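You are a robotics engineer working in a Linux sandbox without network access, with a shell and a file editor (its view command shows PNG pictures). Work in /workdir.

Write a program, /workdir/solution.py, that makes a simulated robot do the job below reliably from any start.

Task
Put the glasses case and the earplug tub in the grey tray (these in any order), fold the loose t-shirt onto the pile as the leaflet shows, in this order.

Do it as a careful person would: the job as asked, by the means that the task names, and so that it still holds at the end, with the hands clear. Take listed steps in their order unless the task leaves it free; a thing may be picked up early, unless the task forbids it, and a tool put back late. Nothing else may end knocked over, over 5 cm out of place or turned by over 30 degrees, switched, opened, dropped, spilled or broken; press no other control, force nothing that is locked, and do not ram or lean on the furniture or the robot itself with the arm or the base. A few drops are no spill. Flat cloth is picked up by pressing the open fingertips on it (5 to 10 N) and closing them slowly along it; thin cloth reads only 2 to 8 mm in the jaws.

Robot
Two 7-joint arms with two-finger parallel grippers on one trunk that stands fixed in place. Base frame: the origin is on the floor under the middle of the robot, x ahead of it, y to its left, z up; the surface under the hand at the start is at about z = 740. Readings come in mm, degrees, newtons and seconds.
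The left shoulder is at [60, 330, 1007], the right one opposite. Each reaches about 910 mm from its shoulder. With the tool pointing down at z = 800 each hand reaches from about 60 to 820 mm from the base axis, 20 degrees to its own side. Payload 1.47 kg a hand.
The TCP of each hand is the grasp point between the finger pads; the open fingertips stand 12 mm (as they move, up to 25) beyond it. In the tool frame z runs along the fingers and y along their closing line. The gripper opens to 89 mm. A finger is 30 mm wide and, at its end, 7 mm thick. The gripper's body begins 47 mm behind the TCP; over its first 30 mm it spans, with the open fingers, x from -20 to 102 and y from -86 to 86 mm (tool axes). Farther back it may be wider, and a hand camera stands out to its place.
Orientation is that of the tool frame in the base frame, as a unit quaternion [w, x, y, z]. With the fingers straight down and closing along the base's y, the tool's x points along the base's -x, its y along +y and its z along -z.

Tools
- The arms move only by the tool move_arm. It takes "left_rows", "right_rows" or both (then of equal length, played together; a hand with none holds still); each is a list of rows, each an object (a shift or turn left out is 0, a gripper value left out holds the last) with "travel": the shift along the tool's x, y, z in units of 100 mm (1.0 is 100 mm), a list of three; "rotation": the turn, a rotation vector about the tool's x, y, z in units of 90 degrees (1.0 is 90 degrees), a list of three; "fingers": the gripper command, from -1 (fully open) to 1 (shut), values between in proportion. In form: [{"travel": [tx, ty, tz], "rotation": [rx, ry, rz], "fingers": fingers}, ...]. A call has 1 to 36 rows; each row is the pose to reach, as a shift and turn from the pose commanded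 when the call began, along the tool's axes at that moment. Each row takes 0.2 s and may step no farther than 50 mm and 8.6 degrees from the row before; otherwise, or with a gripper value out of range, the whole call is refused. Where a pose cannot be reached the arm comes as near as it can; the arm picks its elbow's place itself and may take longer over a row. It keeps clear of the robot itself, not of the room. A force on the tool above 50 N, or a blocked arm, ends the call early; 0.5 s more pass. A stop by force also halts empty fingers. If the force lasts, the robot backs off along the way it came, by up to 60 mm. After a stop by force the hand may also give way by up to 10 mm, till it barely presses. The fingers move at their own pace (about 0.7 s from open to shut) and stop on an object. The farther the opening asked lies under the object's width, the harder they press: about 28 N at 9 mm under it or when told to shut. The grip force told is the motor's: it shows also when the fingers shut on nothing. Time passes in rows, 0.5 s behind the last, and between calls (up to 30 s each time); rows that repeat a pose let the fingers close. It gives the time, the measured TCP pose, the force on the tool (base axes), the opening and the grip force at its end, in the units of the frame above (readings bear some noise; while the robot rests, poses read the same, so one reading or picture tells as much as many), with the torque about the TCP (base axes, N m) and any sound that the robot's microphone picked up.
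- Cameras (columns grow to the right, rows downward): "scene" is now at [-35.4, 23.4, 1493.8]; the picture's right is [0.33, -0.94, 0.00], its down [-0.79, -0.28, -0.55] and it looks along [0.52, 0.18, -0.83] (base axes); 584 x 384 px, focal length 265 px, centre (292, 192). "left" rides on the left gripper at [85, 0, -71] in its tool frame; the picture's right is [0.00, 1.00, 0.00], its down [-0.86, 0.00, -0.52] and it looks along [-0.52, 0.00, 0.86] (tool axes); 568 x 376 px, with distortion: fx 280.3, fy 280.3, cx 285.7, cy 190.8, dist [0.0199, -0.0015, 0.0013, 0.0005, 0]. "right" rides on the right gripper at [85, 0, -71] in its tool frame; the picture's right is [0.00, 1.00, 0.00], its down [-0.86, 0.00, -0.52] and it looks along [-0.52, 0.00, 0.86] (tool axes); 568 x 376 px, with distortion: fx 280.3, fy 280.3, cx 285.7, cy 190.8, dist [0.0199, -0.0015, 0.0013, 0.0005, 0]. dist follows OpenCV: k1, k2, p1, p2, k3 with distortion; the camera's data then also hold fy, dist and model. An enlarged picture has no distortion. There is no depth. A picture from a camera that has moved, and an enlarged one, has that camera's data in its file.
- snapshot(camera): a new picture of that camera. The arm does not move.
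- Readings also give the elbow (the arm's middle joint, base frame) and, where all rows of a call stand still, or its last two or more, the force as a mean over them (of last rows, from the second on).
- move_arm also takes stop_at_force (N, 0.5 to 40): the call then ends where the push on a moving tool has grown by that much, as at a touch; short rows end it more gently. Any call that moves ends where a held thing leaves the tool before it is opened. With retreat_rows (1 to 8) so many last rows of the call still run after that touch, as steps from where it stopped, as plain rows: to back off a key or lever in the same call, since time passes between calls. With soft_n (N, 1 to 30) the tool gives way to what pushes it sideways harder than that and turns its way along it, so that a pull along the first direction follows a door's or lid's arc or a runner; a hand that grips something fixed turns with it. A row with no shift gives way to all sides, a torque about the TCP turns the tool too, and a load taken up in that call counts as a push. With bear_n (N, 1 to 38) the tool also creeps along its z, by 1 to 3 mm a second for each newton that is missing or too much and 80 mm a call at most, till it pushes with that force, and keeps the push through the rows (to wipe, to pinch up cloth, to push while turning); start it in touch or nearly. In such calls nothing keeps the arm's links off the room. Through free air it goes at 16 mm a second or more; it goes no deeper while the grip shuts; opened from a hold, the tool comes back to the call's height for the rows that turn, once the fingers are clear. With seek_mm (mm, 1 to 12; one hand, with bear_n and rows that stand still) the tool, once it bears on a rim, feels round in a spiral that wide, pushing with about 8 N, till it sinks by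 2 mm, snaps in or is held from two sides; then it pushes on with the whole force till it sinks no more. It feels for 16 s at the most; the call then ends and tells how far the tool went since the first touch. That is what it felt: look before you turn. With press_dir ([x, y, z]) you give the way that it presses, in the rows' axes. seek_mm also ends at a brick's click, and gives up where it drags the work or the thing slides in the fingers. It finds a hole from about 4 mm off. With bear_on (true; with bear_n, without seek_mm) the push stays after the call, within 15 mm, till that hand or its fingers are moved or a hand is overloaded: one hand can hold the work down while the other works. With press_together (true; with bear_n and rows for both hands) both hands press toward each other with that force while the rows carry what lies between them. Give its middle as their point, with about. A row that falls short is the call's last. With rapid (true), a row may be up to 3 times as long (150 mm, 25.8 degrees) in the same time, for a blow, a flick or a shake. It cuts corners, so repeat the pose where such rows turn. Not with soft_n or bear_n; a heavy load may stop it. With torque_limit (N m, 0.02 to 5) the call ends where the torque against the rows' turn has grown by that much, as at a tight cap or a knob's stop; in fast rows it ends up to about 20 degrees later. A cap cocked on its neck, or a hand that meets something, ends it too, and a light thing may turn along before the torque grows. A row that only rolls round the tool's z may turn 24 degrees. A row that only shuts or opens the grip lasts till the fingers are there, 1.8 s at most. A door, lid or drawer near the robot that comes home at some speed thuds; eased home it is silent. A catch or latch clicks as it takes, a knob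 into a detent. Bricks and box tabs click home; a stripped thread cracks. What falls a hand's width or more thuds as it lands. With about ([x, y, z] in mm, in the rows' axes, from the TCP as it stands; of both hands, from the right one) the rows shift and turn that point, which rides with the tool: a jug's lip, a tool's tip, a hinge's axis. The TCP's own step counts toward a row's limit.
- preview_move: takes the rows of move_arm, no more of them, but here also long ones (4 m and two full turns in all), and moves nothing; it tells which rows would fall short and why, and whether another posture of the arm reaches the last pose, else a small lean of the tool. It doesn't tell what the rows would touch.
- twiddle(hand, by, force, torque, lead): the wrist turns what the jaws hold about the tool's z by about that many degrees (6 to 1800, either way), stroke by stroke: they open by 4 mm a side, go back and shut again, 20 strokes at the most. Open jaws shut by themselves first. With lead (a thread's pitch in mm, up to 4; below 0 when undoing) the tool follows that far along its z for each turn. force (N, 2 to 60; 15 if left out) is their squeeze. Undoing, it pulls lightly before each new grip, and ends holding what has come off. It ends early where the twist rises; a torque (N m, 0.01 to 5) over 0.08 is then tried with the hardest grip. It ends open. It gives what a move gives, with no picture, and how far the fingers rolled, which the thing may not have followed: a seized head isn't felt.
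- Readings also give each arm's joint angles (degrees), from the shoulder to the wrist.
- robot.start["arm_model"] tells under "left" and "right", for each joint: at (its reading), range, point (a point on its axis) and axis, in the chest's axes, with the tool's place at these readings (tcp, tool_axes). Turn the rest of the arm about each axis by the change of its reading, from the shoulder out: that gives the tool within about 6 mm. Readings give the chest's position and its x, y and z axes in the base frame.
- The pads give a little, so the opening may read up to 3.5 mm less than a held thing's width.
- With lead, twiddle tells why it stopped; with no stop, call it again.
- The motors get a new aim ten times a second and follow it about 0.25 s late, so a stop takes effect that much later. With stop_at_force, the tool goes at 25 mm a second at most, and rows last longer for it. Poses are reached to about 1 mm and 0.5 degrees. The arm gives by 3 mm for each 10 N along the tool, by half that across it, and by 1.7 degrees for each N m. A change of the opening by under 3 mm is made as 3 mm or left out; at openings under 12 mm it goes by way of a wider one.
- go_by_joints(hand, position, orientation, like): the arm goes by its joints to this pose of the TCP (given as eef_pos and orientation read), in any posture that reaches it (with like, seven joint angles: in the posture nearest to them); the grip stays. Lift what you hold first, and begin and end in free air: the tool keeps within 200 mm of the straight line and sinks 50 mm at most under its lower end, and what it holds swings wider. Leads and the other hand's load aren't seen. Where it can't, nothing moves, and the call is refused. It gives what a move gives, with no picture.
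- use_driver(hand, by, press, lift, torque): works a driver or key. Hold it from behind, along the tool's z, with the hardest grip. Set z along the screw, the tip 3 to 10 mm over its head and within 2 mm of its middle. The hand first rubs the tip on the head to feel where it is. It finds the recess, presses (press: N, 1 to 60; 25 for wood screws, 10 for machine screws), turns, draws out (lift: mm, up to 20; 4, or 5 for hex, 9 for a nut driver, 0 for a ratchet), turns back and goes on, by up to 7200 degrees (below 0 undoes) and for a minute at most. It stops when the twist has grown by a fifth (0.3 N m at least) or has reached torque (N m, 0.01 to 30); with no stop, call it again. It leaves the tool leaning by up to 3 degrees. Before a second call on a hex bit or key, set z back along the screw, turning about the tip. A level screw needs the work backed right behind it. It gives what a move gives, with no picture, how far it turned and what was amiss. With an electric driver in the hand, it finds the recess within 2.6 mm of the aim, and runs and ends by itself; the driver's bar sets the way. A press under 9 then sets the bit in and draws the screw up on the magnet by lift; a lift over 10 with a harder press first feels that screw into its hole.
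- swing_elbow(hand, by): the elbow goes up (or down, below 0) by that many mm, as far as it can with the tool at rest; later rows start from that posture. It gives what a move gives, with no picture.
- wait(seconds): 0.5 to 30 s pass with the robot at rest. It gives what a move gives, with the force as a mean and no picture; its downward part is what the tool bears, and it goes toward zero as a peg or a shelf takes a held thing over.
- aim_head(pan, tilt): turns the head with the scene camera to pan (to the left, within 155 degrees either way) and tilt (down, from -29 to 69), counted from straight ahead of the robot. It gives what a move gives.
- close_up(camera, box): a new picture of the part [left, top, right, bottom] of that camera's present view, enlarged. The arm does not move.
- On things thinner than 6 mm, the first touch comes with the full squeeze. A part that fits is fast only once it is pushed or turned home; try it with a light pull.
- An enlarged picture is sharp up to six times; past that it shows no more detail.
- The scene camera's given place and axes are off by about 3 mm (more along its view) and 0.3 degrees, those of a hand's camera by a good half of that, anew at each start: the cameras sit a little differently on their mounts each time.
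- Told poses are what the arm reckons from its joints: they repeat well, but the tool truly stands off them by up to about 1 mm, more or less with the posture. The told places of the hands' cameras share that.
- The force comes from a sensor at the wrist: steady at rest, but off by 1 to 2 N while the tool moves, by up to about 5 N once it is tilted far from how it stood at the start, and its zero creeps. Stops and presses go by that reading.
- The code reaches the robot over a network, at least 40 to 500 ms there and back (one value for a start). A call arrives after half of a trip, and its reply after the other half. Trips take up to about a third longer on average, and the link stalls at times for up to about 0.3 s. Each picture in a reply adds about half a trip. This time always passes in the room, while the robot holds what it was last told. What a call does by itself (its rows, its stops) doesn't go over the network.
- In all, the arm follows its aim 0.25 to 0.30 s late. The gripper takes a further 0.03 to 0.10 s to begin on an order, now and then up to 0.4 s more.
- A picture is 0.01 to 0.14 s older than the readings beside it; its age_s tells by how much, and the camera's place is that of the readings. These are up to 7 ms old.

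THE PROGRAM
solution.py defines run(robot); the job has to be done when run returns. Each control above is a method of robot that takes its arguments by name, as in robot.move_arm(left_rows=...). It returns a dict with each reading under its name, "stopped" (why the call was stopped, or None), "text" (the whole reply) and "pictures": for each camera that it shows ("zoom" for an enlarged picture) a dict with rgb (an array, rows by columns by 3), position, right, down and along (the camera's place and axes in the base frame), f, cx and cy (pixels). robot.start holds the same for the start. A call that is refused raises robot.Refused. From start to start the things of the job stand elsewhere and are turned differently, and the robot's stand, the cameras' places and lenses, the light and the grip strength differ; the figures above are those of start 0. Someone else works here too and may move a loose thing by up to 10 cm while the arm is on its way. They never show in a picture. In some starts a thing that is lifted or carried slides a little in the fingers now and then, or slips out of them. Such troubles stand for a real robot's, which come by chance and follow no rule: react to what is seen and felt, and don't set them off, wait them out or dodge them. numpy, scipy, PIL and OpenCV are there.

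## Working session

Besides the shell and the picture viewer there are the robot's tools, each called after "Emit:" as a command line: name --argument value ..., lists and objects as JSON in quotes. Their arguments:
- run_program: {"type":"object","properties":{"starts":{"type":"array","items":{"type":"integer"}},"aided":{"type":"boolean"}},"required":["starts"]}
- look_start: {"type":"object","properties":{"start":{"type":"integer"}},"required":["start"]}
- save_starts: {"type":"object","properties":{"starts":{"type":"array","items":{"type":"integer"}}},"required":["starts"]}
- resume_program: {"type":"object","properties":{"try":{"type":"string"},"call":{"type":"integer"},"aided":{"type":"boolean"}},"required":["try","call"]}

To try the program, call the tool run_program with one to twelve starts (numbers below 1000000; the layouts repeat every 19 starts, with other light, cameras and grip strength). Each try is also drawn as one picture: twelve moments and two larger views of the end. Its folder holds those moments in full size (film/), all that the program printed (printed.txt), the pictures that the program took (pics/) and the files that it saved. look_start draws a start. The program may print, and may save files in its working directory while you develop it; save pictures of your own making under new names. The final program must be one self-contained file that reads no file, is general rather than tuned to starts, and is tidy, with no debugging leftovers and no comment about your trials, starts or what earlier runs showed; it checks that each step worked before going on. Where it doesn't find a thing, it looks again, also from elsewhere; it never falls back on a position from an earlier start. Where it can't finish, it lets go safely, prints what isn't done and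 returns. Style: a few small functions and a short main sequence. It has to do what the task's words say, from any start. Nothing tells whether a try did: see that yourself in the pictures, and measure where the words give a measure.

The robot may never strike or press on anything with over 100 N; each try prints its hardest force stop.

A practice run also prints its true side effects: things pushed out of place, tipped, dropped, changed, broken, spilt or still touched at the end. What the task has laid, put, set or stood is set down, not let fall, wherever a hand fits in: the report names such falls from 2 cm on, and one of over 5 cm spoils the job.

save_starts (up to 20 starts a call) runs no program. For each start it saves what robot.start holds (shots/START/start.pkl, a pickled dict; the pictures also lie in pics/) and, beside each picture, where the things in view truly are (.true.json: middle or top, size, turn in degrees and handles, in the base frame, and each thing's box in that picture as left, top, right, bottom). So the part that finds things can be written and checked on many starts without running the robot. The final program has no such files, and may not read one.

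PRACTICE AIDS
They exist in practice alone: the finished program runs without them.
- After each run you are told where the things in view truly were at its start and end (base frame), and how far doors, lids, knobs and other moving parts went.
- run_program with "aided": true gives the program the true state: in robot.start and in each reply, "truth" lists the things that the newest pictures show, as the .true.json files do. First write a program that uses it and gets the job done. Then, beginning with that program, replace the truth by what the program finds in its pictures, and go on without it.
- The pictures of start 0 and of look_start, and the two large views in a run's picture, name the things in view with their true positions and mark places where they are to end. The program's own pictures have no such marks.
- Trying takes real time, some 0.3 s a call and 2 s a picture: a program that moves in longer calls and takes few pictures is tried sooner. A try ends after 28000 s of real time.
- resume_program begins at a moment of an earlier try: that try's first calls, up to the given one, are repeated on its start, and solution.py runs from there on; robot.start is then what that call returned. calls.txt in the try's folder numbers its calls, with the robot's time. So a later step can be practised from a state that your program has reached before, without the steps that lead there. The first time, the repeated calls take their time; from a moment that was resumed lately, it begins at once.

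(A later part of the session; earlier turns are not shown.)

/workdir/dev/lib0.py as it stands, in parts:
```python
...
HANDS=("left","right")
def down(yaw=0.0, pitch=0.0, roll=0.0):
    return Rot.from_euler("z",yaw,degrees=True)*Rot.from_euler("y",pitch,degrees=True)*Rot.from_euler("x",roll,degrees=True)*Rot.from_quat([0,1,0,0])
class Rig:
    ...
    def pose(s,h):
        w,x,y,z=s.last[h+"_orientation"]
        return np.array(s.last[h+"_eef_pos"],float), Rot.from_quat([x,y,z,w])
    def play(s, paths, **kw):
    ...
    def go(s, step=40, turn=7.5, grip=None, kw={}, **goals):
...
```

Emit:
run_program --starts '[0]' --aided true

```text
start 0: the program ran to its end; ended at 8 s after 9 calls; force stops 0; side effects: none; picture: runs/002_start0/film.png
truly, at the start (base frame, mm): glasses case middle [378.0, -100.0, 799.0], turned -78.0 degrees; grey tray inside top [718.0, -80.0, 744.0], turned -90.0 degrees; earplug tub middle [488.0, -80.0, 796.0], turned -90.0 degrees; orange work t-shirt middle [486.0, 316.0, 761.0], its own corners (two of the hem, then the upper outer ends) [[383.0, 340.0, 761.0], [433.0, 302.0, 759.0], [383.0, 331.0, 741.0], [348.0, 510.0, 741.0]], the middle of its top edge [558.0, 447.0, 741.0], 25% lying open; folded work t-shirt middle [452.0, -114.0, 769.0], turned -89.0 degrees; folded work t-shirt middle [469.0, -109.0, 749.0], turned -91.0 degrees
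truly, at the end (base frame, mm): glasses case middle [378.0, -100.0, 799.0], turned -78.0 degrees; grey tray inside top [718.0, -80.0, 744.0], turned -90.0 degrees; earplug tub middle [488.0, -80.0, 796.0], turned -90.0 degrees; orange work t-shirt middle [486.0, 316.0, 761.0], its own corners (two of the hem, then the upper outer ends) [[383.0, 340.0, 761.0], [433.0, 302.0, 759.0], [383.0, 331.0, 741.0], [348.0, 510.0, 741.0]], the middle of its top edge [558.0, 447.0, 741.0], 25% lying open
 -0.32, 0.09]
right_gripper_width: 89.0
right_gripper_force: 0.0
right_joint angles: [28.1, -10.8, 5.4, 126.6, -29.5, 37.9, -126.9]
right_elbow: [54.0, -327.0, 1304.9]
left joints allow a turn about the tool's z of: [70.0, -350.0]
right joints allow a turn about the tool's z of: [360.0, -50.0]
chest position: [0.2, 0.1, 1007.1]
chest axes: [[1.0, 0.0, -0.0001], [0.0, 1.0, 0.0], [0.0001, 0.0, 1.0]]
head pan, tilt: [19.4, 56.5] [] 0.9062478542327881
taken
1.5772230625152588
1.20 times; it has an f, cx and cy of its own
t: 5.9
left_eef_pos: [300.4, 600.6, 1149.8]
left_orientation: [0.001, 0.0, 1.0, -0.001]
left_force: [0.0, -0.1, 0.1]
left_wrist_torque: [0.02, -0.01, -0.01]
left_gripper_width: 89.0
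left_gripper_force: 0.1
left_joint angles: [68.5, -72.5, -39.8, 99.7, -55.4, 132.1, -169.8]
left_elbow: [-6.9, 591.0, 1134.1]
right_eef_pos: [300.2, -500.2, 1100.0]
right_orientation: [0.001, -0.003, 1.0, 0.003]
right_force: [-0.2, 0.0, -0.3]
right_wrist_torque: [0.0, -0.03, -0.01]
right_gripper_width: 89.0
right_gripper_force: 0.1
right_joint angles: [53.0, -67.5, -40.3, 121.6, -40.4, 113.3, -164.1]
right_elbow: [-67.0, -554.0, 1156.1]
left joints allow a turn about the tool's z of: [20.0, -360.0]
right joints allow a turn about the tool's z of: [360.0, -50.0]
chest position: [0.1, 0.1, 1007.1]
chest axes: [[1.0, 0.0, 0.0], [0.0, 1.0, 0.0], [0.0, 0.0, 1.0]]
head pan, tilt: [19.4, 56.5]
t: 7.3
left_eef_pos: [300.6, 600.3, 1149.8]
left_orientation: [0.0, 0.0, 1.0, 0.0]
left_force: [0.0, -0.1, 0.0]
left_wrist_torque: [0.02, -0.01, 0.0]
left_gripper_width: 89.0
left_gripper_force: 0.0
left_joint angles: [68.5, -72.4, -39.8, 99.8, -55.4, 132.1, -169.8]
left_elbow: [-6.9, 591.0, 1134.1]
right_eef_pos: [300.6, -500.9, 1100.3]
right_orientation: [0.0, -0.002, 1.0, 0.002]
right_force: [-0.3, -0.1, -0.3]
right_wrist_torque: [0.02, -0.05, 0.0]
right_gripper_width: 89.0
right_gripper_force: 0.1
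right_joint angles: [53.0, -67.3, -40.4, 121.5, -40.5, 113.3, -164.1]
right_elbow: [-66.0, -554.0, 1156.9]
chest position: [0.1, 0.1, 1007.1]
chest axes: [[1.0, 0.0, 0.0], [0.0, 1.0, 0.0], [0.0, 0.0, 1.0]]
head pan, tilt: [5.1, 54.9]
2.74 times; it has an f, cx and cy of its own
2.74 times; it has an f, cx and cy of its own
(384, 584, 3) {'position': array([ -30.1,    6.4, 1495.7]), 'right': array([ 0.0886, -0.9961,  0.    ]), 'down': array([-0.8153, -0.0725, -0.5745]), 'along': array([ 0.5722,  0.0509, -0.8185]), 'f': 727.0, 'cx': 544.3, 'cy': 252.3, 'age_s': 0.023}
6.611172199249268
```

```bash
cd /workdir; ls -R runs/002_start0; cat runs/002_start0/calls.txt; head -30 runs/002_start0/printed.txt
```

```text
runs/002_start0:
calls.txt
film
film.png
pics
printed.txt
solution.py

runs/002_start0/film:
00_0s.png
01_0s.png
02_6s.png
03_6s.png
04_6s.png
05_6s.png
06_7s.png
07_7s.png
08_7s.png
09_7s.png
10_8s.png
11_8s.png

runs/002_start0/pics:
000_left.json
000_left.png
000_right.json
000_right.png
000_scene.json
000_scene.png
002_right.json
002_right.png
003_zoom.json
003_zoom.png
004_left.json
004_left.png
008_scene.json
008_scene.png
009_zoom.json
009_zoom.png
010_zoom.json
010_zoom.png
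1 1.8 s move_arm
2 2.0 s snapshot
3 2.2 s close_up
4 2.5 s snapshot
5 5.9 s move_arm
6 7.3 s aim_head
7 7.5 s snapshot
8 7.7 s close_up
9 8.0 s close_up
t: 1.8
left_eef_pos: [430.4, 300.0, 1150.1]
left_orientation: [0.0, -0.001, 1.0, 0.0]
left_force: [0.1, 0.0, 0.0]
left_wrist_torque: [0.0, 0.01, -0.01]
left_gripper_width: 89.0
left_gripper_force: 0.0
left_joint angles: [82.1, -38.0, -49.1, 103.5, -28.4, 102.0, -146.6]
left_elbow: [77.8, 486.9, 1258.9]
right_eef_pos: [519.8, -79.8, 1049.2]
right_orientation: [0.301, 0.001, 0.954, 0.0]
right_force: [-1.8, -1.1, -1.5]
right_wrist_torque: [0.13, -0.32, 0.09]
right_gripper_width: 89.0
right_gripper_force: 0.0
right_joint angles: [28.1, -10.8, 5.4, 126.6, -29.5, 37.9, -126.9]
right_elbow: [54.0, -327.0, 1304.9]
left joints allow a turn about the tool's z of: [70.0, -350.0]
right joints allow a turn about the tool's z of: [360.0, -50.0]
chest position: [0.2, 0.1, 1007.1]
chest axes: [[1.0, 0.0, -0.0001], [0.0, 1.0, 0.0], [0.0001, 0.0, 1.0]]
head pan, tilt: [19.4, 56.5] [] 0.9062478542327881
taken
1.5772230625152588
1.20 times; it has an f, cx and cy of its own
t: 5.9
left_eef_pos: [300.4, 600.6, 1149.8]
left_orientation: [0.001, 0.0, 1.0, -0.001]
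left_force: [0.0, -0.1, 0.1]
left_wrist_torque: [0.02, -0.01, -0.01]
```

View /workdir/runs/002_start0/film.png

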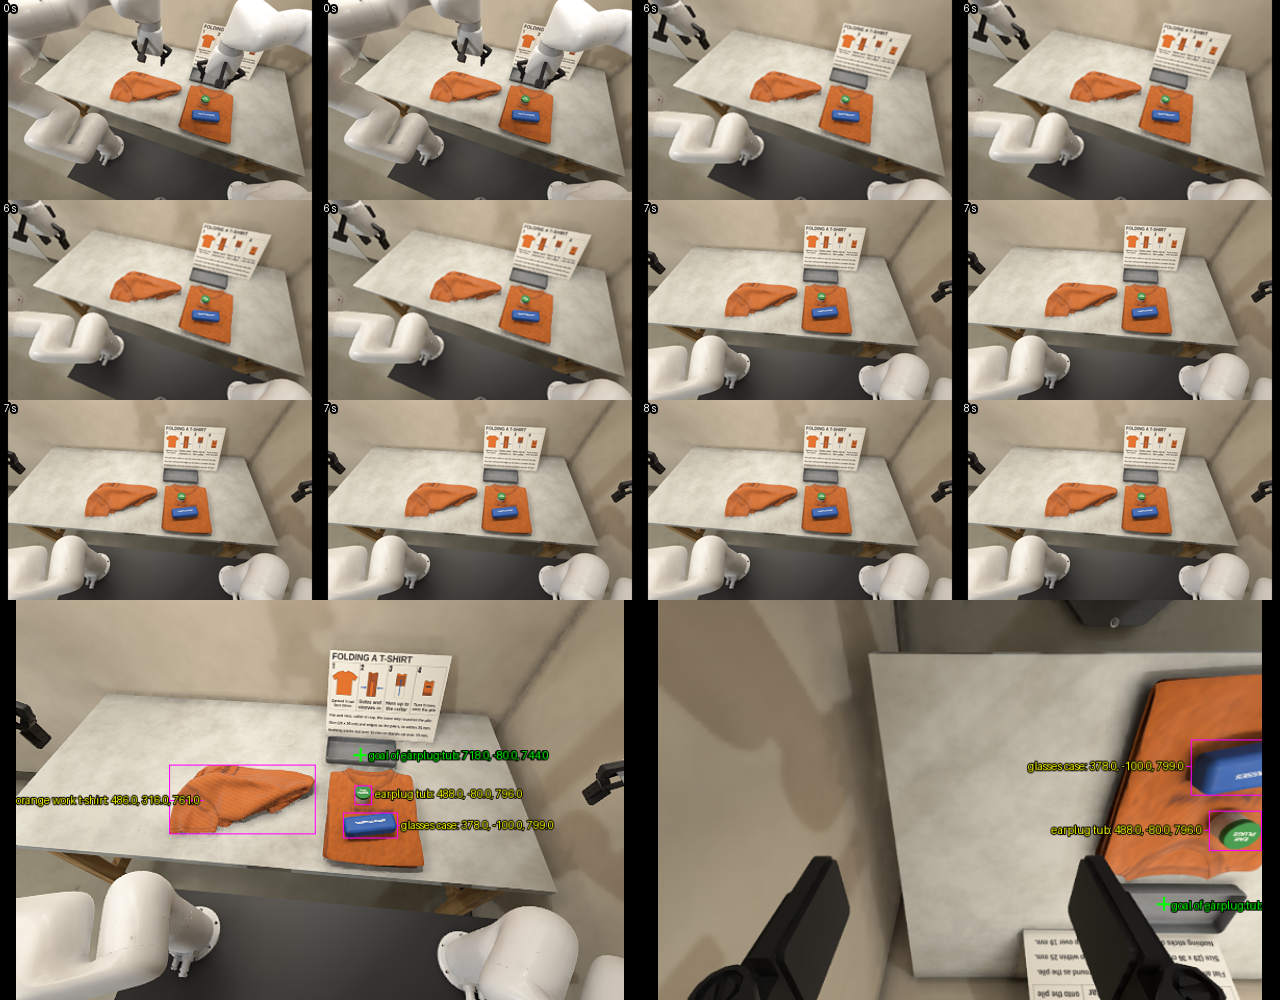

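```bash
cd /workdir/runs/002_start0/pics; python3 -c "
from PIL import Image
a=Image.open('002_right.png').rotate(180); b=Image.open('009_zoom.png'); c=Image.open('010_zoom.png'); d=Image.open('004_left.png').rotate(180)
S=Image.new('RGB',(1170,770))
S.paste(a,(0,0));S.paste(b,(585,0));S.paste(c,(0,385));S.paste(d,(585,385)); S.resize((1755,1155),Image.LANCZOS).save('/tmp/a.png')"
```

```text
(no output)
```

View /tmp/a.png

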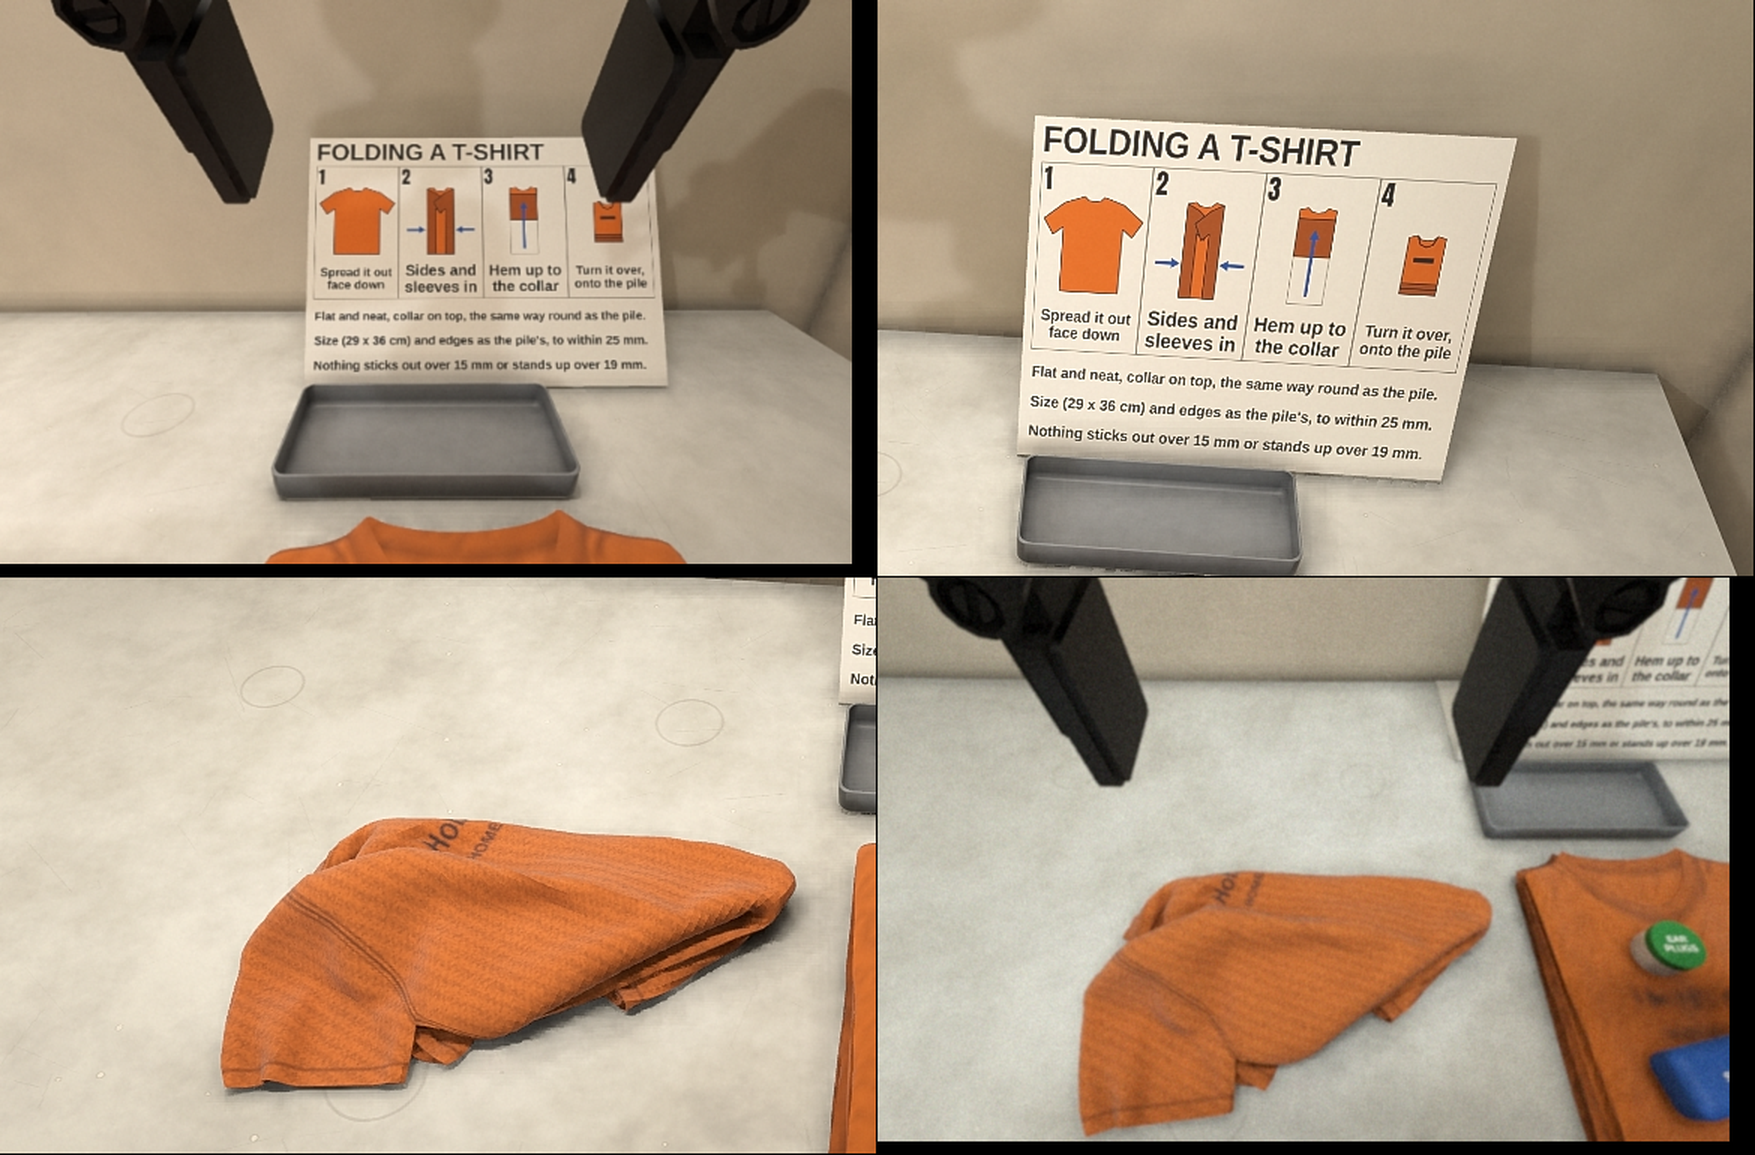

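```bash
cd /workdir; cat > dev/vis.py <<'EOF'
import numpy as np, cv2, json
from PIL import Image
def load(p):
    p=p.replace('.png','')
    d=json.load(open(p+'.json')); d={k:(np.array(v) if isinstance(v,list) else v) for k,v in d.items()}
    d['rgb']=np.array(Image.open(p+'.png').convert('RGB')); return d
def project(c,P):
    d=np.asarray(P,float)-c['position']; z=d@c['along']; z=np.where(z>1,z,np.nan)
    x=d@c['right']/z; y=d@c['down']/z
    if 'dist' in c:
        k1,k2,p1,p2,k3=c['dist']; r2=x*x+y*y; r2=np.where(r2<4,r2,np.nan); s=1+k1*r2+k2*r2*r2+k3*r2**3
        x,y=x*s+2*p1*x*y+p2*(r2+2*x*x), y*s+p1*(r2+2*y*y)+2*p2*x*y
    return np.stack([c['cx']+c['f']*x,c['cy']+c.get('fy',c['f'])*y],-1)
def top(c,z=740,x=(100,1200),y=(-900,1300),s=2.0,grid=True):
    X,Y=np.meshgrid(np.arange(x[1],x[0],-s),np.arange(y[1],y[0],-s),indexing='ij')
    uv=np.nan_to_num(project(c,np.stack([X,Y,np.full_like(X,z)],-1)),nan=-10).astype(np.float32)-0.5
    im=cv2.remap(c['rgb'],uv[...,0],uv[...,1],cv2.INTER_CUBIC)
    if grid:
        o=im.copy()
        for gx in range(int(np.ceil(x[0]/100))*100,int(x[1]),100):
            r=int((x[1]-gx)/s); cv2.line(o,(0,r),(im.shape[1],r),(0,255,255),1)
        for gy in range(int(np.ceil(y[0]/100))*100,int(y[1]),100):
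            r=int((y[1]-gy)/s); cv2.line(o,(r,0),(r,im.shape[0]),(0,255,255),1)
        im=cv2.addWeighted(im,0.75,o,0.25,0)
        for gx in range(int(np.ceil(x[0]/100))*100,int(x[1]),100):
            cv2.putText(im,str(gx),(0,int((x[1]-gx)/s)),0,0.4,(0,0,255),1)
        for gy in range(int(np.ceil(y[0]/100))*100,int(y[1]),100):
            cv2.putText(im,str(gy),(int((y[1]-gy)/s),10),0,0.4,(0,0,255),1)
    return im
def sheet(ims,cols,path,labels=None):
    h=max(i.shape[0] for i in ims); w=max(i.shape[1] for i in ims); rows=-(-len(ims)//cols)
    S=np.zeros((rows*h,cols*w,3),np.uint8)
    for k,i in enumerate(ims):
        i=np.ascontiguousarray(i).copy()
        if labels: cv2.putText(i,str(labels[k]),(4,i.shape[0]-6),0,0.5,(255,255,0),1)
        S[k//cols*h:k//cols*h+i.shape[0],k%cols*w:k%cols*w+i.shape[1]]=i
    Image.fromarray(S).save(path)
EOF
python3 -c "
import sys; sys.path.insert(0,'dev')
from vis import *
sheet([top(load('runs/002_start0/pics/008_scene'),s=2.5),top(load('shots/2/pics/000_scene'),s=2.5),top(load('shots/1/pics/000_scene'),s=2.5),top(load('shots/17/pics/000_scene'),s=2.5)],2,'/tmp/a.png')"
```

```text
(no output)
```

View /tmp/a.png

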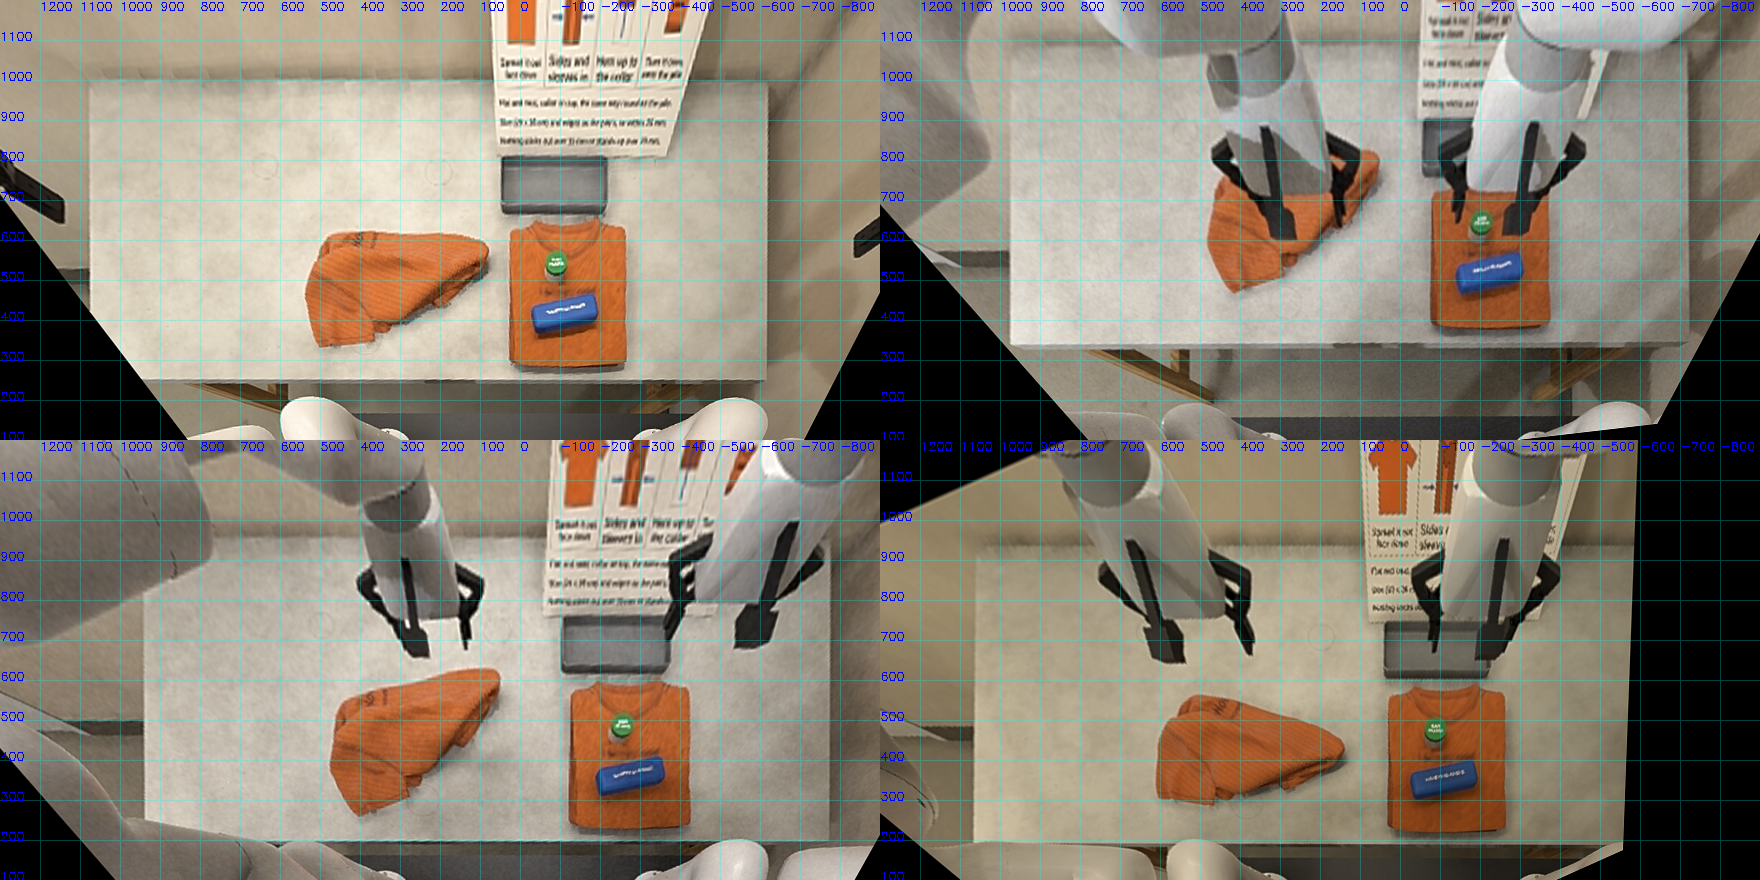

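```bash
cd /workdir; cat >> dev/lib0.py <<'EOF'
def fing(w): return 1-2*w/89.0
def brief(a,tag=""):
    s=f"[{tag}] t={a['t']} rt={time.time()-T0:.0f} "
    for h in HANDS: s+=f"| {h[0]} {a[h+'_eef_pos']} F{a[h+'_force']} w{a[h+'_gripper_width']} "
    print(s, a["stopped"] or "")
def shirt(a):
    t=a.get("truth") or []
    if isinstance(t,dict): t=t.get("things",t)
    for x in t:
        if "own_corners" in x: print("   shirt",{k:v for k,v in x.items() if k in("own_corners","neck","top_z","lies_open")}); return x
def pinch(r, w=45, force=7, z=772, rows=8, **at):
    r.go(grip=fing(w),**{h:([p[0],p[1],z+60],R) for h,(p,R) in at.items()})
    r.go(**{h:([p[0],p[1],z],R) for h,(p,R) in at.items()})
    brief(r.last,"above")
    r.play({h:[(*r.pose(h),fing(w))]*8 for h in at},bear_n=force); brief(r.last,"bear")
    r.play({h:[(*r.pose(h),g) for g in list(np.linspace(fing(w),1,rows))+[1,1]] for h in at},bear_n=force); brief(r.last,"shut")
def look(r,cam="scene"):
    a=r.robot.snapshot(camera=cam); shirt(a); return a["pictures"][cam]
T0=time.time()
EOF
cat dev/lib0.py > solution.py; cat >> solution.py <<'EOF'
def run(robot):
    r=Rig(robot)
    print(robot.start["truth"])
    r.go(left=([370,490,900],down()),right=([300,-400,1100],down())); brief(r.last)
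    pinch(r,left=([372,488],down()))
    look(r)
    r.go(left=([372,488,900],down()),step=25); brief(r.last,"lift")
    look(r); look(r,"left")
    r.go(left=([480,400,1200],down()),step=35); brief(r.last,"lift")
    look(r)
    r.go(left=([480,330,1350],down(0,-45)),step=35); brief(r.last,"lift")
    look(r)
    r.go(left=([560,330,1650],down(0,-90)),step=35); brief(r.last,"lift"); print(r.last["text"])
    robot.aim_head(pan=25,tilt=25)
    look(r)
EOF
```

```text
(no output)
```

Emit:
run_program --starts '[0]' --aided true

```text
start 0: the program ran to its end; ended at 25 s after 16 calls; force stops 0; side effects: work tee is still touched; picture: runs/003_start0/film.png
truly, at the start (base frame, mm): glasses case middle [378.0, -100.0, 799.0], turned -78.0 degrees; grey tray inside top [718.0, -80.0, 744.0], turned -90.0 degrees; earplug tub middle [488.0, -80.0, 796.0], turned -90.0 degrees; orange work t-shirt middle [486.0, 316.0, 761.0], its own corners (two of the hem, then the upper outer ends) [[383.0, 340.0, 761.0], [433.0, 302.0, 759.0], [383.0, 331.0, 741.0], [348.0, 510.0, 741.0]], the middle of its top edge [558.0, 447.0, 741.0], 25% lying open; folded work t-shirt middle [452.0, -114.0, 769.0], turned -89.0 degrees; folded work t-shirt middle [469.0, -109.0, 749.0], turned -91.0 degrees
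truly, at the end (base frame, mm): glasses case middle [378.0, -100.0, 799.0], turned -78.0 degrees; grey tray inside top [718.0, -80.0, 744.0], turned -90.0 degrees; earplug tub middle [488.0, -80.0, 796.0], turned -90.0 degrees; orange work t-shirt middle [598.0, 332.0, 1303.0], its own corners (two of the hem, then the upper outer ends) [[516.0, 397.0, 1157.0], [601.0, 244.0, 938.0], [592.0, 361.0, 1040.0], [588.0, 341.0, 1621.0]], the middle of its top edge [597.0, 411.0, 1366.0], 9% lying open
, 6.9] w3.8 | r [299.9, -400.0, 1099.4] F[0.0, 0.2, -0.4] w89.0  
   shirt {'top_z': 815.0, 'own_corners': [[387.0, 346.0, 754.0], [432.0, 304.0, 758.0], [383.0, 332.0, 741.0], [346.0, 500.0, 741.0]], 'lies_open': 0.24, 'neck': [558.0, 447.0, 741.0]}
[lift] t=14.0 rt=52 | l [370.7, 487.0, 897.8] F[0.3, -0.3, -0.2] w3.8 | r [300.0, -399.9, 1099.4] F[0.1, 0.1, -0.4] w89.0  
   shirt {'top_z': 893.0, 'own_corners': [[384.0, 345.0, 761.0], [432.0, 305.0, 757.0], [383.0, 332.0, 741.0], [342.0, 496.0, 866.0]], 'lies_open': 0.23, 'neck': [558.0, 447.0, 741.0]}
   shirt {'top_z': 893.0, 'own_corners': [[384.0, 345.0, 761.0], [432.0, 305.0, 757.0], [383.0, 332.0, 741.0], [342.0, 496.0, 866.0]], 'lies_open': 0.23, 'neck': [558.0, 447.0, 741.0]}
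[lift] t=17.3 rt=70 | l [480.0, 399.1, 1199.6] F[0.1, 0.2, -0.7] w3.8 | r [300.0, -399.8, 1099.4] F[0.0, -0.2, -0.3] w89.0  
   shirt {'top_z': 1194.0, 'own_corners': [[377.0, 347.0, 760.0], [430.0, 310.0, 756.0], [382.0, 332.0, 741.0], [451.0, 407.0, 1167.0]], 'lies_open': 0.14, 'neck': [450.0, 448.0, 872.0]}
[lift] t=19.7 rt=83 | l [479.8, 329.2, 1349.4] F[-0.4, 1.1, -2.9] w3.8 | r [300.1, -399.8, 1099.4] F[0.1, -0.1, -0.2] w89.0  
   shirt {'top_z': 1363.0, 'own_corners': [[456.0, 426.0, 836.0], [433.0, 322.0, 755.0], [461.0, 353.0, 741.0], [482.0, 340.0, 1308.0]], 'lies_open': 0.09, 'neck': [520.0, 402.0, 1039.0]}
[lift] t=23.3 rt=103 | l [560.8, 329.8, 1649.5] F[-0.2, 1.3, -3.3] w3.8 | r [300.0, -399.9, 1099.4] F[-0.1, 0.0, -0.2] w89.0  
t: 23.3
left_eef_pos: [560.8, 329.8, 1649.5]
left_orientation: [0.705, 0.003, 0.709, 0.0]
left_force: [-0.2, 1.3, -3.3]
left_wrist_torque: [0.02, -0.26, -0.23]
left_gripper_width: 3.8
left_gripper_force: 28.1
left_joint angles: [100.5, -20.6, -61.4, 52.7, -55.5, 48.9, -159.4]
left_elbow: [120.0, 399.9, 1290.2]
right_eef_pos: [300.0, -399.9, 1099.4]
right_orientation: [0.0, 0.0, 1.0, 0.0]
right_force: [-0.1, 0.0, -0.2]
right_wrist_torque: [-0.01, -0.03, 0.01]
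right_gripper_width: 89.0
right_gripper_force: 0.1
right_joint angles: [40.1, -55.9, -29.3, 129.7, -24.4, 101.4, -162.5]
right_elbow: [-89.2, -489.1, 1209.0]
left joints allow a turn about the tool's z of: [20.0, -350.0]
chest position: [0.1, 0.1, 1007.1]
chest axes: [[1.0, 0.0, 0.0], [0.0, 1.0, 0.0], [0.0, 0.0, 1.0]]
head pan, tilt: [19.4, 56.5]
   shirt {'top_z': 1676.0, 'own_corners': [[513.0, 397.0, 1157.0], [603.0, 243.0, 938.0], [589.0, 361.0, 1040.0], [588.0, 341.0, 1621.0]], 'lies_open': 0.09, 'neck': [596.0, 411.0, 1366.0]}
```

```bash
cd /workdir; head -12 runs/003_start0/printed.txt | cut -c1-400; cat runs/003_start0/calls.txt; ls runs/003_start0/pics
```

```text
[{'name': 'glasses case', 'centre': [378.0, -100.0, 799.0], 'size': [148.0, 53.0, 40.0], 'yaw': -78.0, 'tilt': 0, 'foot_top_z': [779.0, 819.0]}, {'name': 'grey tray inside', 'top': [718.0, -80.0, 744.0], 'size': [248.0, 108.0], 'yaw': -90.0}, {'name': 'earplug tub', 'centre': [488.0, -80.0, 796.0], 'size': [50.0, 50.0, 34.0], 'yaw': -90.0, 'tilt': 0, 'foot_top_z': [779.0, 813.0]}, {'name': 'orange
[] t=2.6 rt=2 | l [370.0, 489.7, 899.9] F[-0.1, 0.0, 0.0] w89.0 | r [299.2, -400.2, 1099.6] F[-0.1, 0.2, -0.5] w89.0  
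[above] t=4.9 rt=5 | l [372.2, 488.3, 772.0] F[0.5, -0.5, 0.2] w44.8 | r [300.0, -399.9, 1099.4] F[-0.1, 0.3, -0.3] w89.0  
[bear] t=7.3 rt=16 | l [372.4, 488.5, 765.5] F[-2.0, -0.5, 7.7] w44.8 | r [299.9, -400.0, 1099.4] F[0.0, 0.1, -0.1] w89.0  
[shut] t=11.6 rt=40 | l [373.2, 488.0, 766.9] F[0.3, -1.2, 6.9] w3.8 | r [299.9, -400.0, 1099.4] F[0.0, 0.2, -0.4] w89.0  
   shirt {'top_z': 815.0, 'own_corners': [[387.0, 346.0, 754.0], [432.0, 304.0, 758.0], [383.0, 332.0, 741.0], [346.0, 500.0, 741.0]], 'lies_open': 0.24, 'neck': [558.0, 447.0, 741.0]}
[lift] t=14.0 rt=52 | l [370.7, 487.0, 897.8] F[0.3, -0.3, -0.2] w3.8 | r [300.0, -399.9, 1099.4] F[0.1, 0.1, -0.4] w89.0  
   shirt {'top_z': 893.0, 'own_corners': [[384.0, 345.0, 761.0], [432.0, 305.0, 757.0], [383.0, 332.0, 741.0], [342.0, 496.0, 866.0]], 'lies_open': 0.23, 'neck': [558.0, 447.0, 741.0]}
   shirt {'top_z': 893.0, 'own_corners': [[384.0, 345.0, 761.0], [432.0, 305.0, 757.0], [383.0, 332.0, 741.0], [342.0, 496.0, 866.0]], 'lies_open': 0.23, 'neck': [558.0, 447.0, 741.0]}
[lift] t=17.3 rt=70 | l [480.0, 399.1, 1199.6] F[0.1, 0.2, -0.7] w3.8 | r [300.0, -399.8, 1099.4] F[0.0, -0.2, -0.3] w89.0  
   shirt {'top_z': 1194.0, 'own_corners': [[377.0, 347.0, 760.0], [430.0, 310.0, 756.0], [382.0, 332.0, 741.0], [451.0, 407.0, 1167.0]], 'lies_open': 0.14, 'neck': [450.0, 448.0, 872.0]}
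[lift] t=19.7 rt=83 | l [479.8, 329.2, 1349.4] F[-0.4, 1.1, -2.9] w3.8 | r [300.1, -399.8, 1099.4] F[0.1, -0.1, -0.2] w89.0  
1 2.6 s move_arm
2 3.8 s move_arm
3 4.9 s move_arm
4 7.3 s move_arm
5 11.6 s move_arm
6 11.8 s snapshot
7 14.0 s move_arm
8 14.2 s snapshot
9 14.5 s snapshot
10 17.3 s move_arm
11 17.5 s snapshot
12 19.7 s move_arm
13 19.9 s snapshot
14 23.3 s move_arm
15 24.8 s aim_head
16 25.1 s snapshot
000_left.json
000_left.png
000_right.json
000_right.png
000_scene.json
000_scene.png
007_scene.json
007_scene.png
009_scene.json
009_scene.png
010_left.json
010_left.png
012_scene.json
012_scene.png
014_scene.json
014_scene.png
017_scene.json
017_scene.png
```

View /workdir/runs/003_start0/film.png

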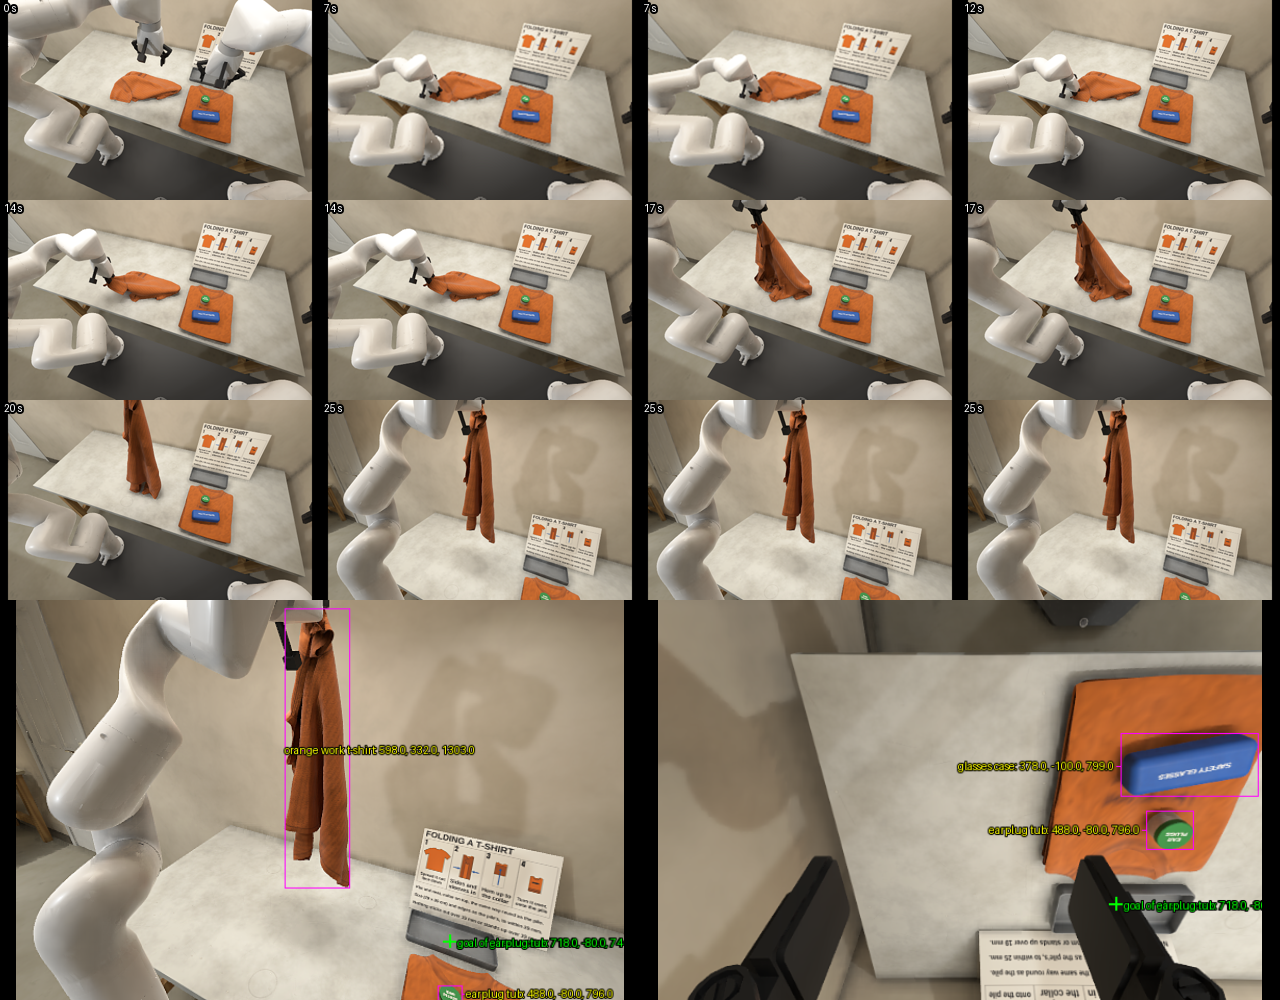

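```bash
cd /workdir; which gcc g++ cc clang tcc rustc go; python3 -c "import numba" ; python3 -c "import mujoco"; python3 -c "import matplotlib"; python3 -c "import skimage";python3 -c "
import sys; sys.path.insert(0,'dev')
from vis import *
p='runs/003_start0/pics/'
ims=[cv2.resize(load(p+n)['rgb'],None,fx=1.5,fy=1.5,interpolation=cv2.INTER_CUBIC) for n in ['010_left','012_scene','014_scene','017_scene']]
sheet(ims,2,'/tmp/a.png')"
```

```text
which: no gcc in (/usr/local/sbin:/usr/local/bin:/usr/sbin:/usr/bin:/sbin:/bin)
which: no g++ in (/usr/local/sbin:/usr/local/bin:/usr/sbin:/usr/bin:/sbin:/bin)
which: no cc in (/usr/local/sbin:/usr/local/bin:/usr/sbin:/usr/bin:/sbin:/bin)
which: no clang in (/usr/local/sbin:/usr/local/bin:/usr/sbin:/usr/bin:/sbin:/bin)
which: no tcc in (/usr/local/sbin:/usr/local/bin:/usr/sbin:/usr/bin:/sbin:/bin)
which: no rustc in (/usr/local/sbin:/usr/local/bin:/usr/sbin:/usr/bin:/sbin:/bin)
which: no go in (/usr/local/sbin:/usr/local/bin:/usr/sbin:/usr/bin:/sbin:/bin)
Traceback (most recent call last):
  File "<string>", line 1, in <module>
    import numba
ModuleNotFoundError: No module named 'numba'
Traceback (most recent call last):
  File "<string>", line 1, in <module>
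    import matplotlib
ModuleNotFoundError: No module named 'matplotlib'
Traceback (most recent call last):
  File "<string>", line 1, in <module>
    import skimage
ModuleNotFoundError: No module named 'skimage'
```

View /tmp/a.png

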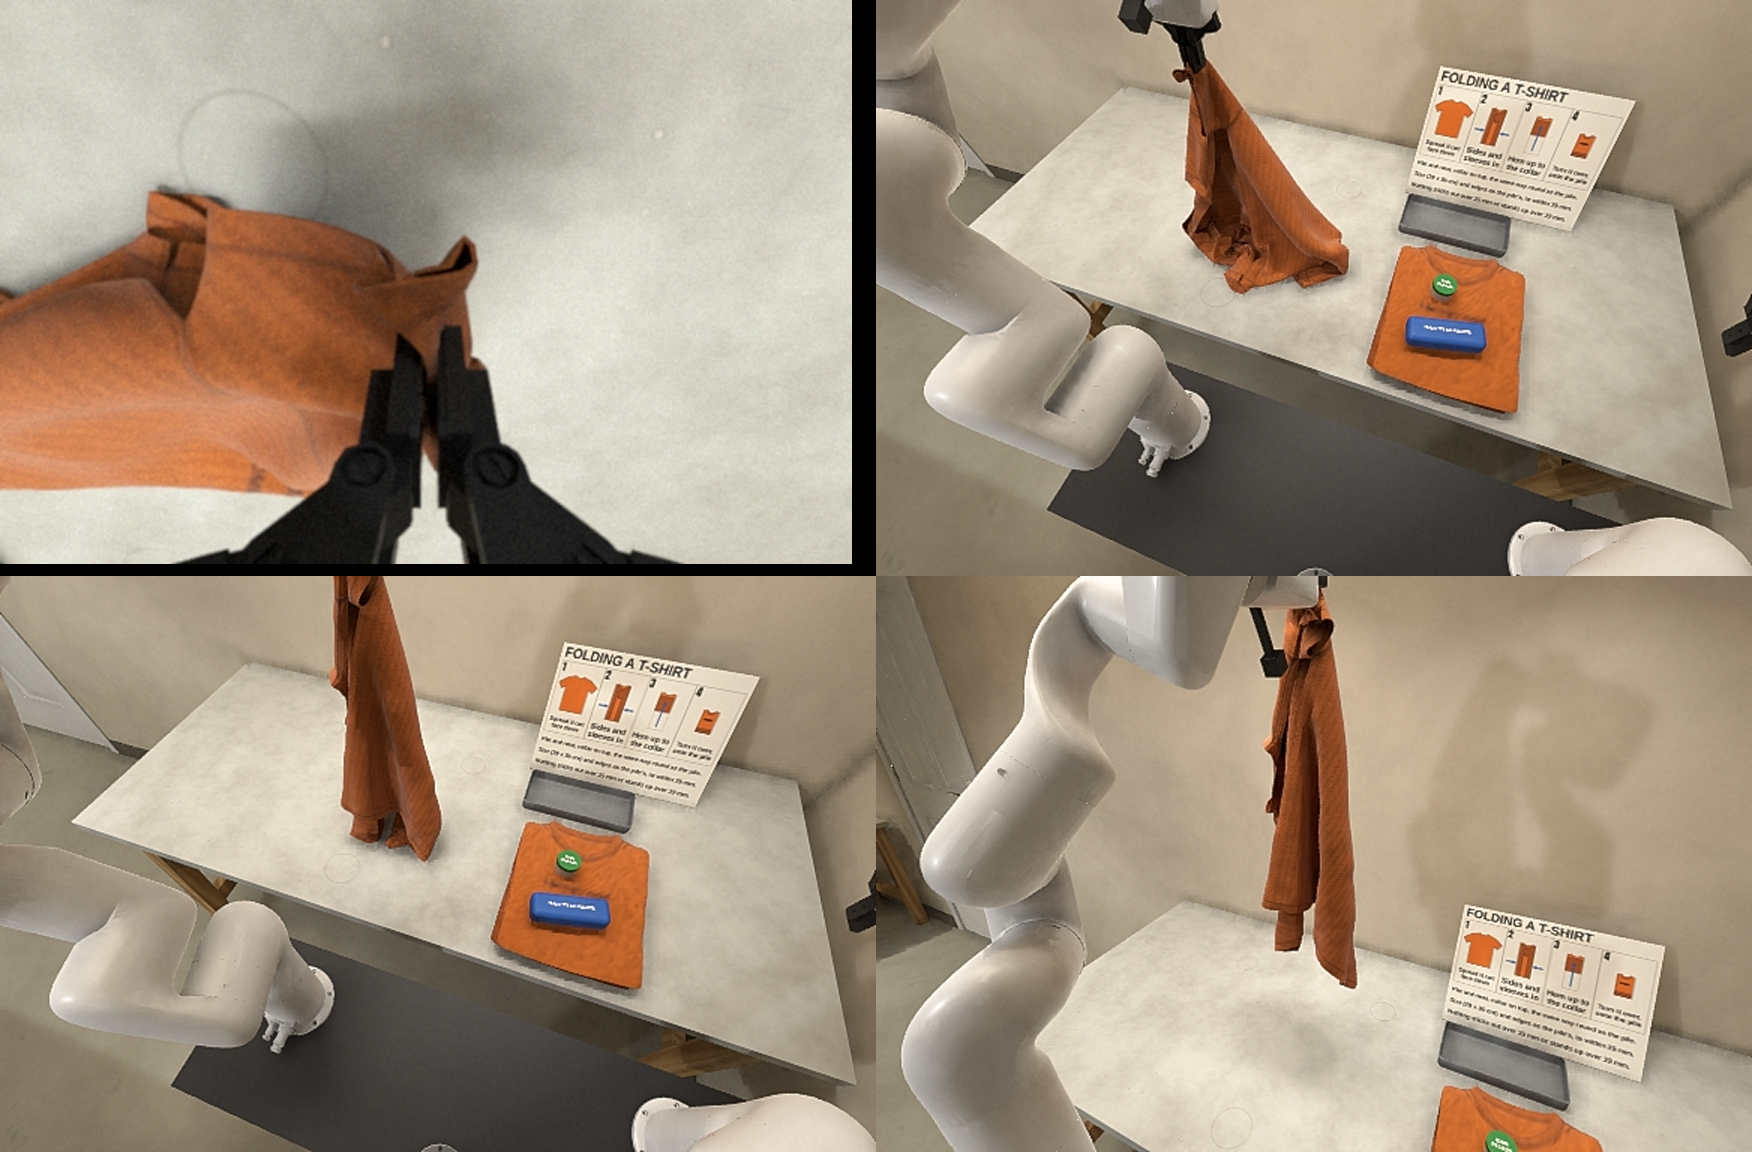

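```bash
cd /workdir; cat > dev/kin.py <<'EOF'
import numpy as np, pickle
from scipy.spatial.transform import Rotation as Rot
S=pickle.load(open('/workdir/shots/0/start.pkl','rb'))
def rod(a,t):
    K=np.array([[0,-a[2],a[1]],[a[2],0,-a[0]],[-a[1],a[0],0]]); return np.eye(3)+np.sin(t)*K+(1-np.cos(t))*K@K
class Arm:
    def __init__(s,h):
        m=S['arm_model'][h]; s.at=np.array(m['at']); s.rng=np.array(m['range']); s.pt=np.array(m['point'])+[0,0,1007]; s.ax=np.array(m['axis']); s.ax/=np.linalg.norm(s.ax,axis=1)[:,None]
        s.tcp=np.array(m['tcp'])+[0,0,1007]; s.R=np.array(m['tool_axes']).T
    def fk(s,q):
        R=np.eye(3); t=np.zeros(3); P=[];A=[]
        for i in range(7):
            P.append(R@s.pt[i]+t); A.append(R@s.ax[i])
            r=rod(s.ax[i],np.radians(q[i]-s.at[i])); t=R@(s.pt[i]-r@s.pt[i])+t; R=R@r
        return R@s.tcp+t,R@s.R,np.array(P),np.array(A)
    def ik(s,p,R,q=None,it=80):
        q=s.at.copy() if q is None else np.array(q,float); R=R.as_matrix()
        for _ in range(it):
            x,r,P,A=s.fk(q); e=np.r_[p-x,300*Rot.from_matrix(R@r.T).as_rotvec()]
            if np.linalg.norm(e)<0.5: break
            J=np.r_[np.cross(A,x-P).T,300*A.T]; n=np.linalg.norm(e); e=e*min(1,80/n)
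            W=np.ones(7)
            for _ in range(3):
                dq=np.degrees(W*((J*W).T@np.linalg.solve((J*W)@(J*W).T+100*np.eye(6),e)))
                bad=((q+dq<s.rng[:,0])|(q+dq>s.rng[:,1]))&(W>0)
                if not bad.any(): break
                W[bad]=0
            q=np.clip(q+dq,s.rng[:,0],s.rng[:,1])
        return q,np.linalg.norm(e) if n<80 else n if 'n' in dir() else 0
    def solve(s,p,R,q=None):
        q,_=s.ik(np.array(p,float),R,q) if True else None
        x,r,_,_=s.fk(q); return q,np.linalg.norm(np.r_[p-x,300*Rot.from_matrix(R.as_matrix()@r.T).as_rotvec()])
EOF
sed -i 's/        return q,np.linalg.norm(e) if n<80.*/        return q,0/' dev/kin.py
python3 -c "
import sys; sys.path.insert(0,'dev')
from kin import *; from lib0 import down
L=Arm('left'); Rr=Arm('right')
print(L.fk([100.5, -20.6, -61.4, 52.7, -55.5, 48.9, -159.4])[0])
np.set_printoptions(precision=0,suppress=True)
for yaw in (0,180):
  for tilt in (0,15,30,45,60):
    q=L.at.copy()
    for y in range(0,yaw+1,30): q,e=L.solve([450,330,900],down(y),q)
    ok=[]
    for x in range(450,1000,10):
        q,e=L.solve([x,330,765],Rot.from_euler('y',-tilt,degrees=True)*down(yaw),q)
        if e<2: ok.append(x); qq=q
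    print(yaw,tilt,min(ok)-60,max(ok)-60,qq)
"
```

```text
[ 560.3539335   330.19669651 1650.00992186]
0 0 390 720 [ 166.  -79. -127.   34.  -53.   79. -167.]
0 15 390 780 [ 165.  -83. -123.   35.  -62.   63. -165.]
0 30 390 830 [ 165.  -89. -116.   32.  -76.   49. -162.]
0 45 390 860 [ 163.  -97. -104.   30.  -98.   34. -156.]
0 60 470 870 [ 166. -105.  -93.   22. -121.   17. -148.]
180 0 390 720 [ 10.  75. -32.  36.  32.  74.  -9.]
180 15 390 780 [ 10.  76. -29.  37.  32.  56.  -9.]
180 30 390 830 [ -9.  81.  26.  35. -33.  38.  11.]
180 45 390 860 [ -6.  84.  14.  37. -26.  16.  12.]
180 60 390 870 [ -2.  90.   1.  34. -14.  -4.  13.]
```

```bash
cd /workdir; cat dev/lib0.py > solution.py; cat >> solution.py <<'EOF'
def run(robot):
    r=Rig(robot); r.last=robot.wait(seconds=0.5); r.grip["left"]=1; r.grip["right"]=-1
    r.go(left=([520,120,1650],down(-20,-90)),right=([330,-120,1060],down(20,-45)),step=25); brief(r.last)
    r.last=robot.wait(seconds=1.0)
    robot.aim_head(pan=10,tilt=28)
    look(r); look(r,"right")
    r.go(right=([360,60,1040],down(20,-60)),step=40); brief(r.last); print(r.last["text"])
    look(r); look(r,"right")
EOF
```

```text
(no output)
```

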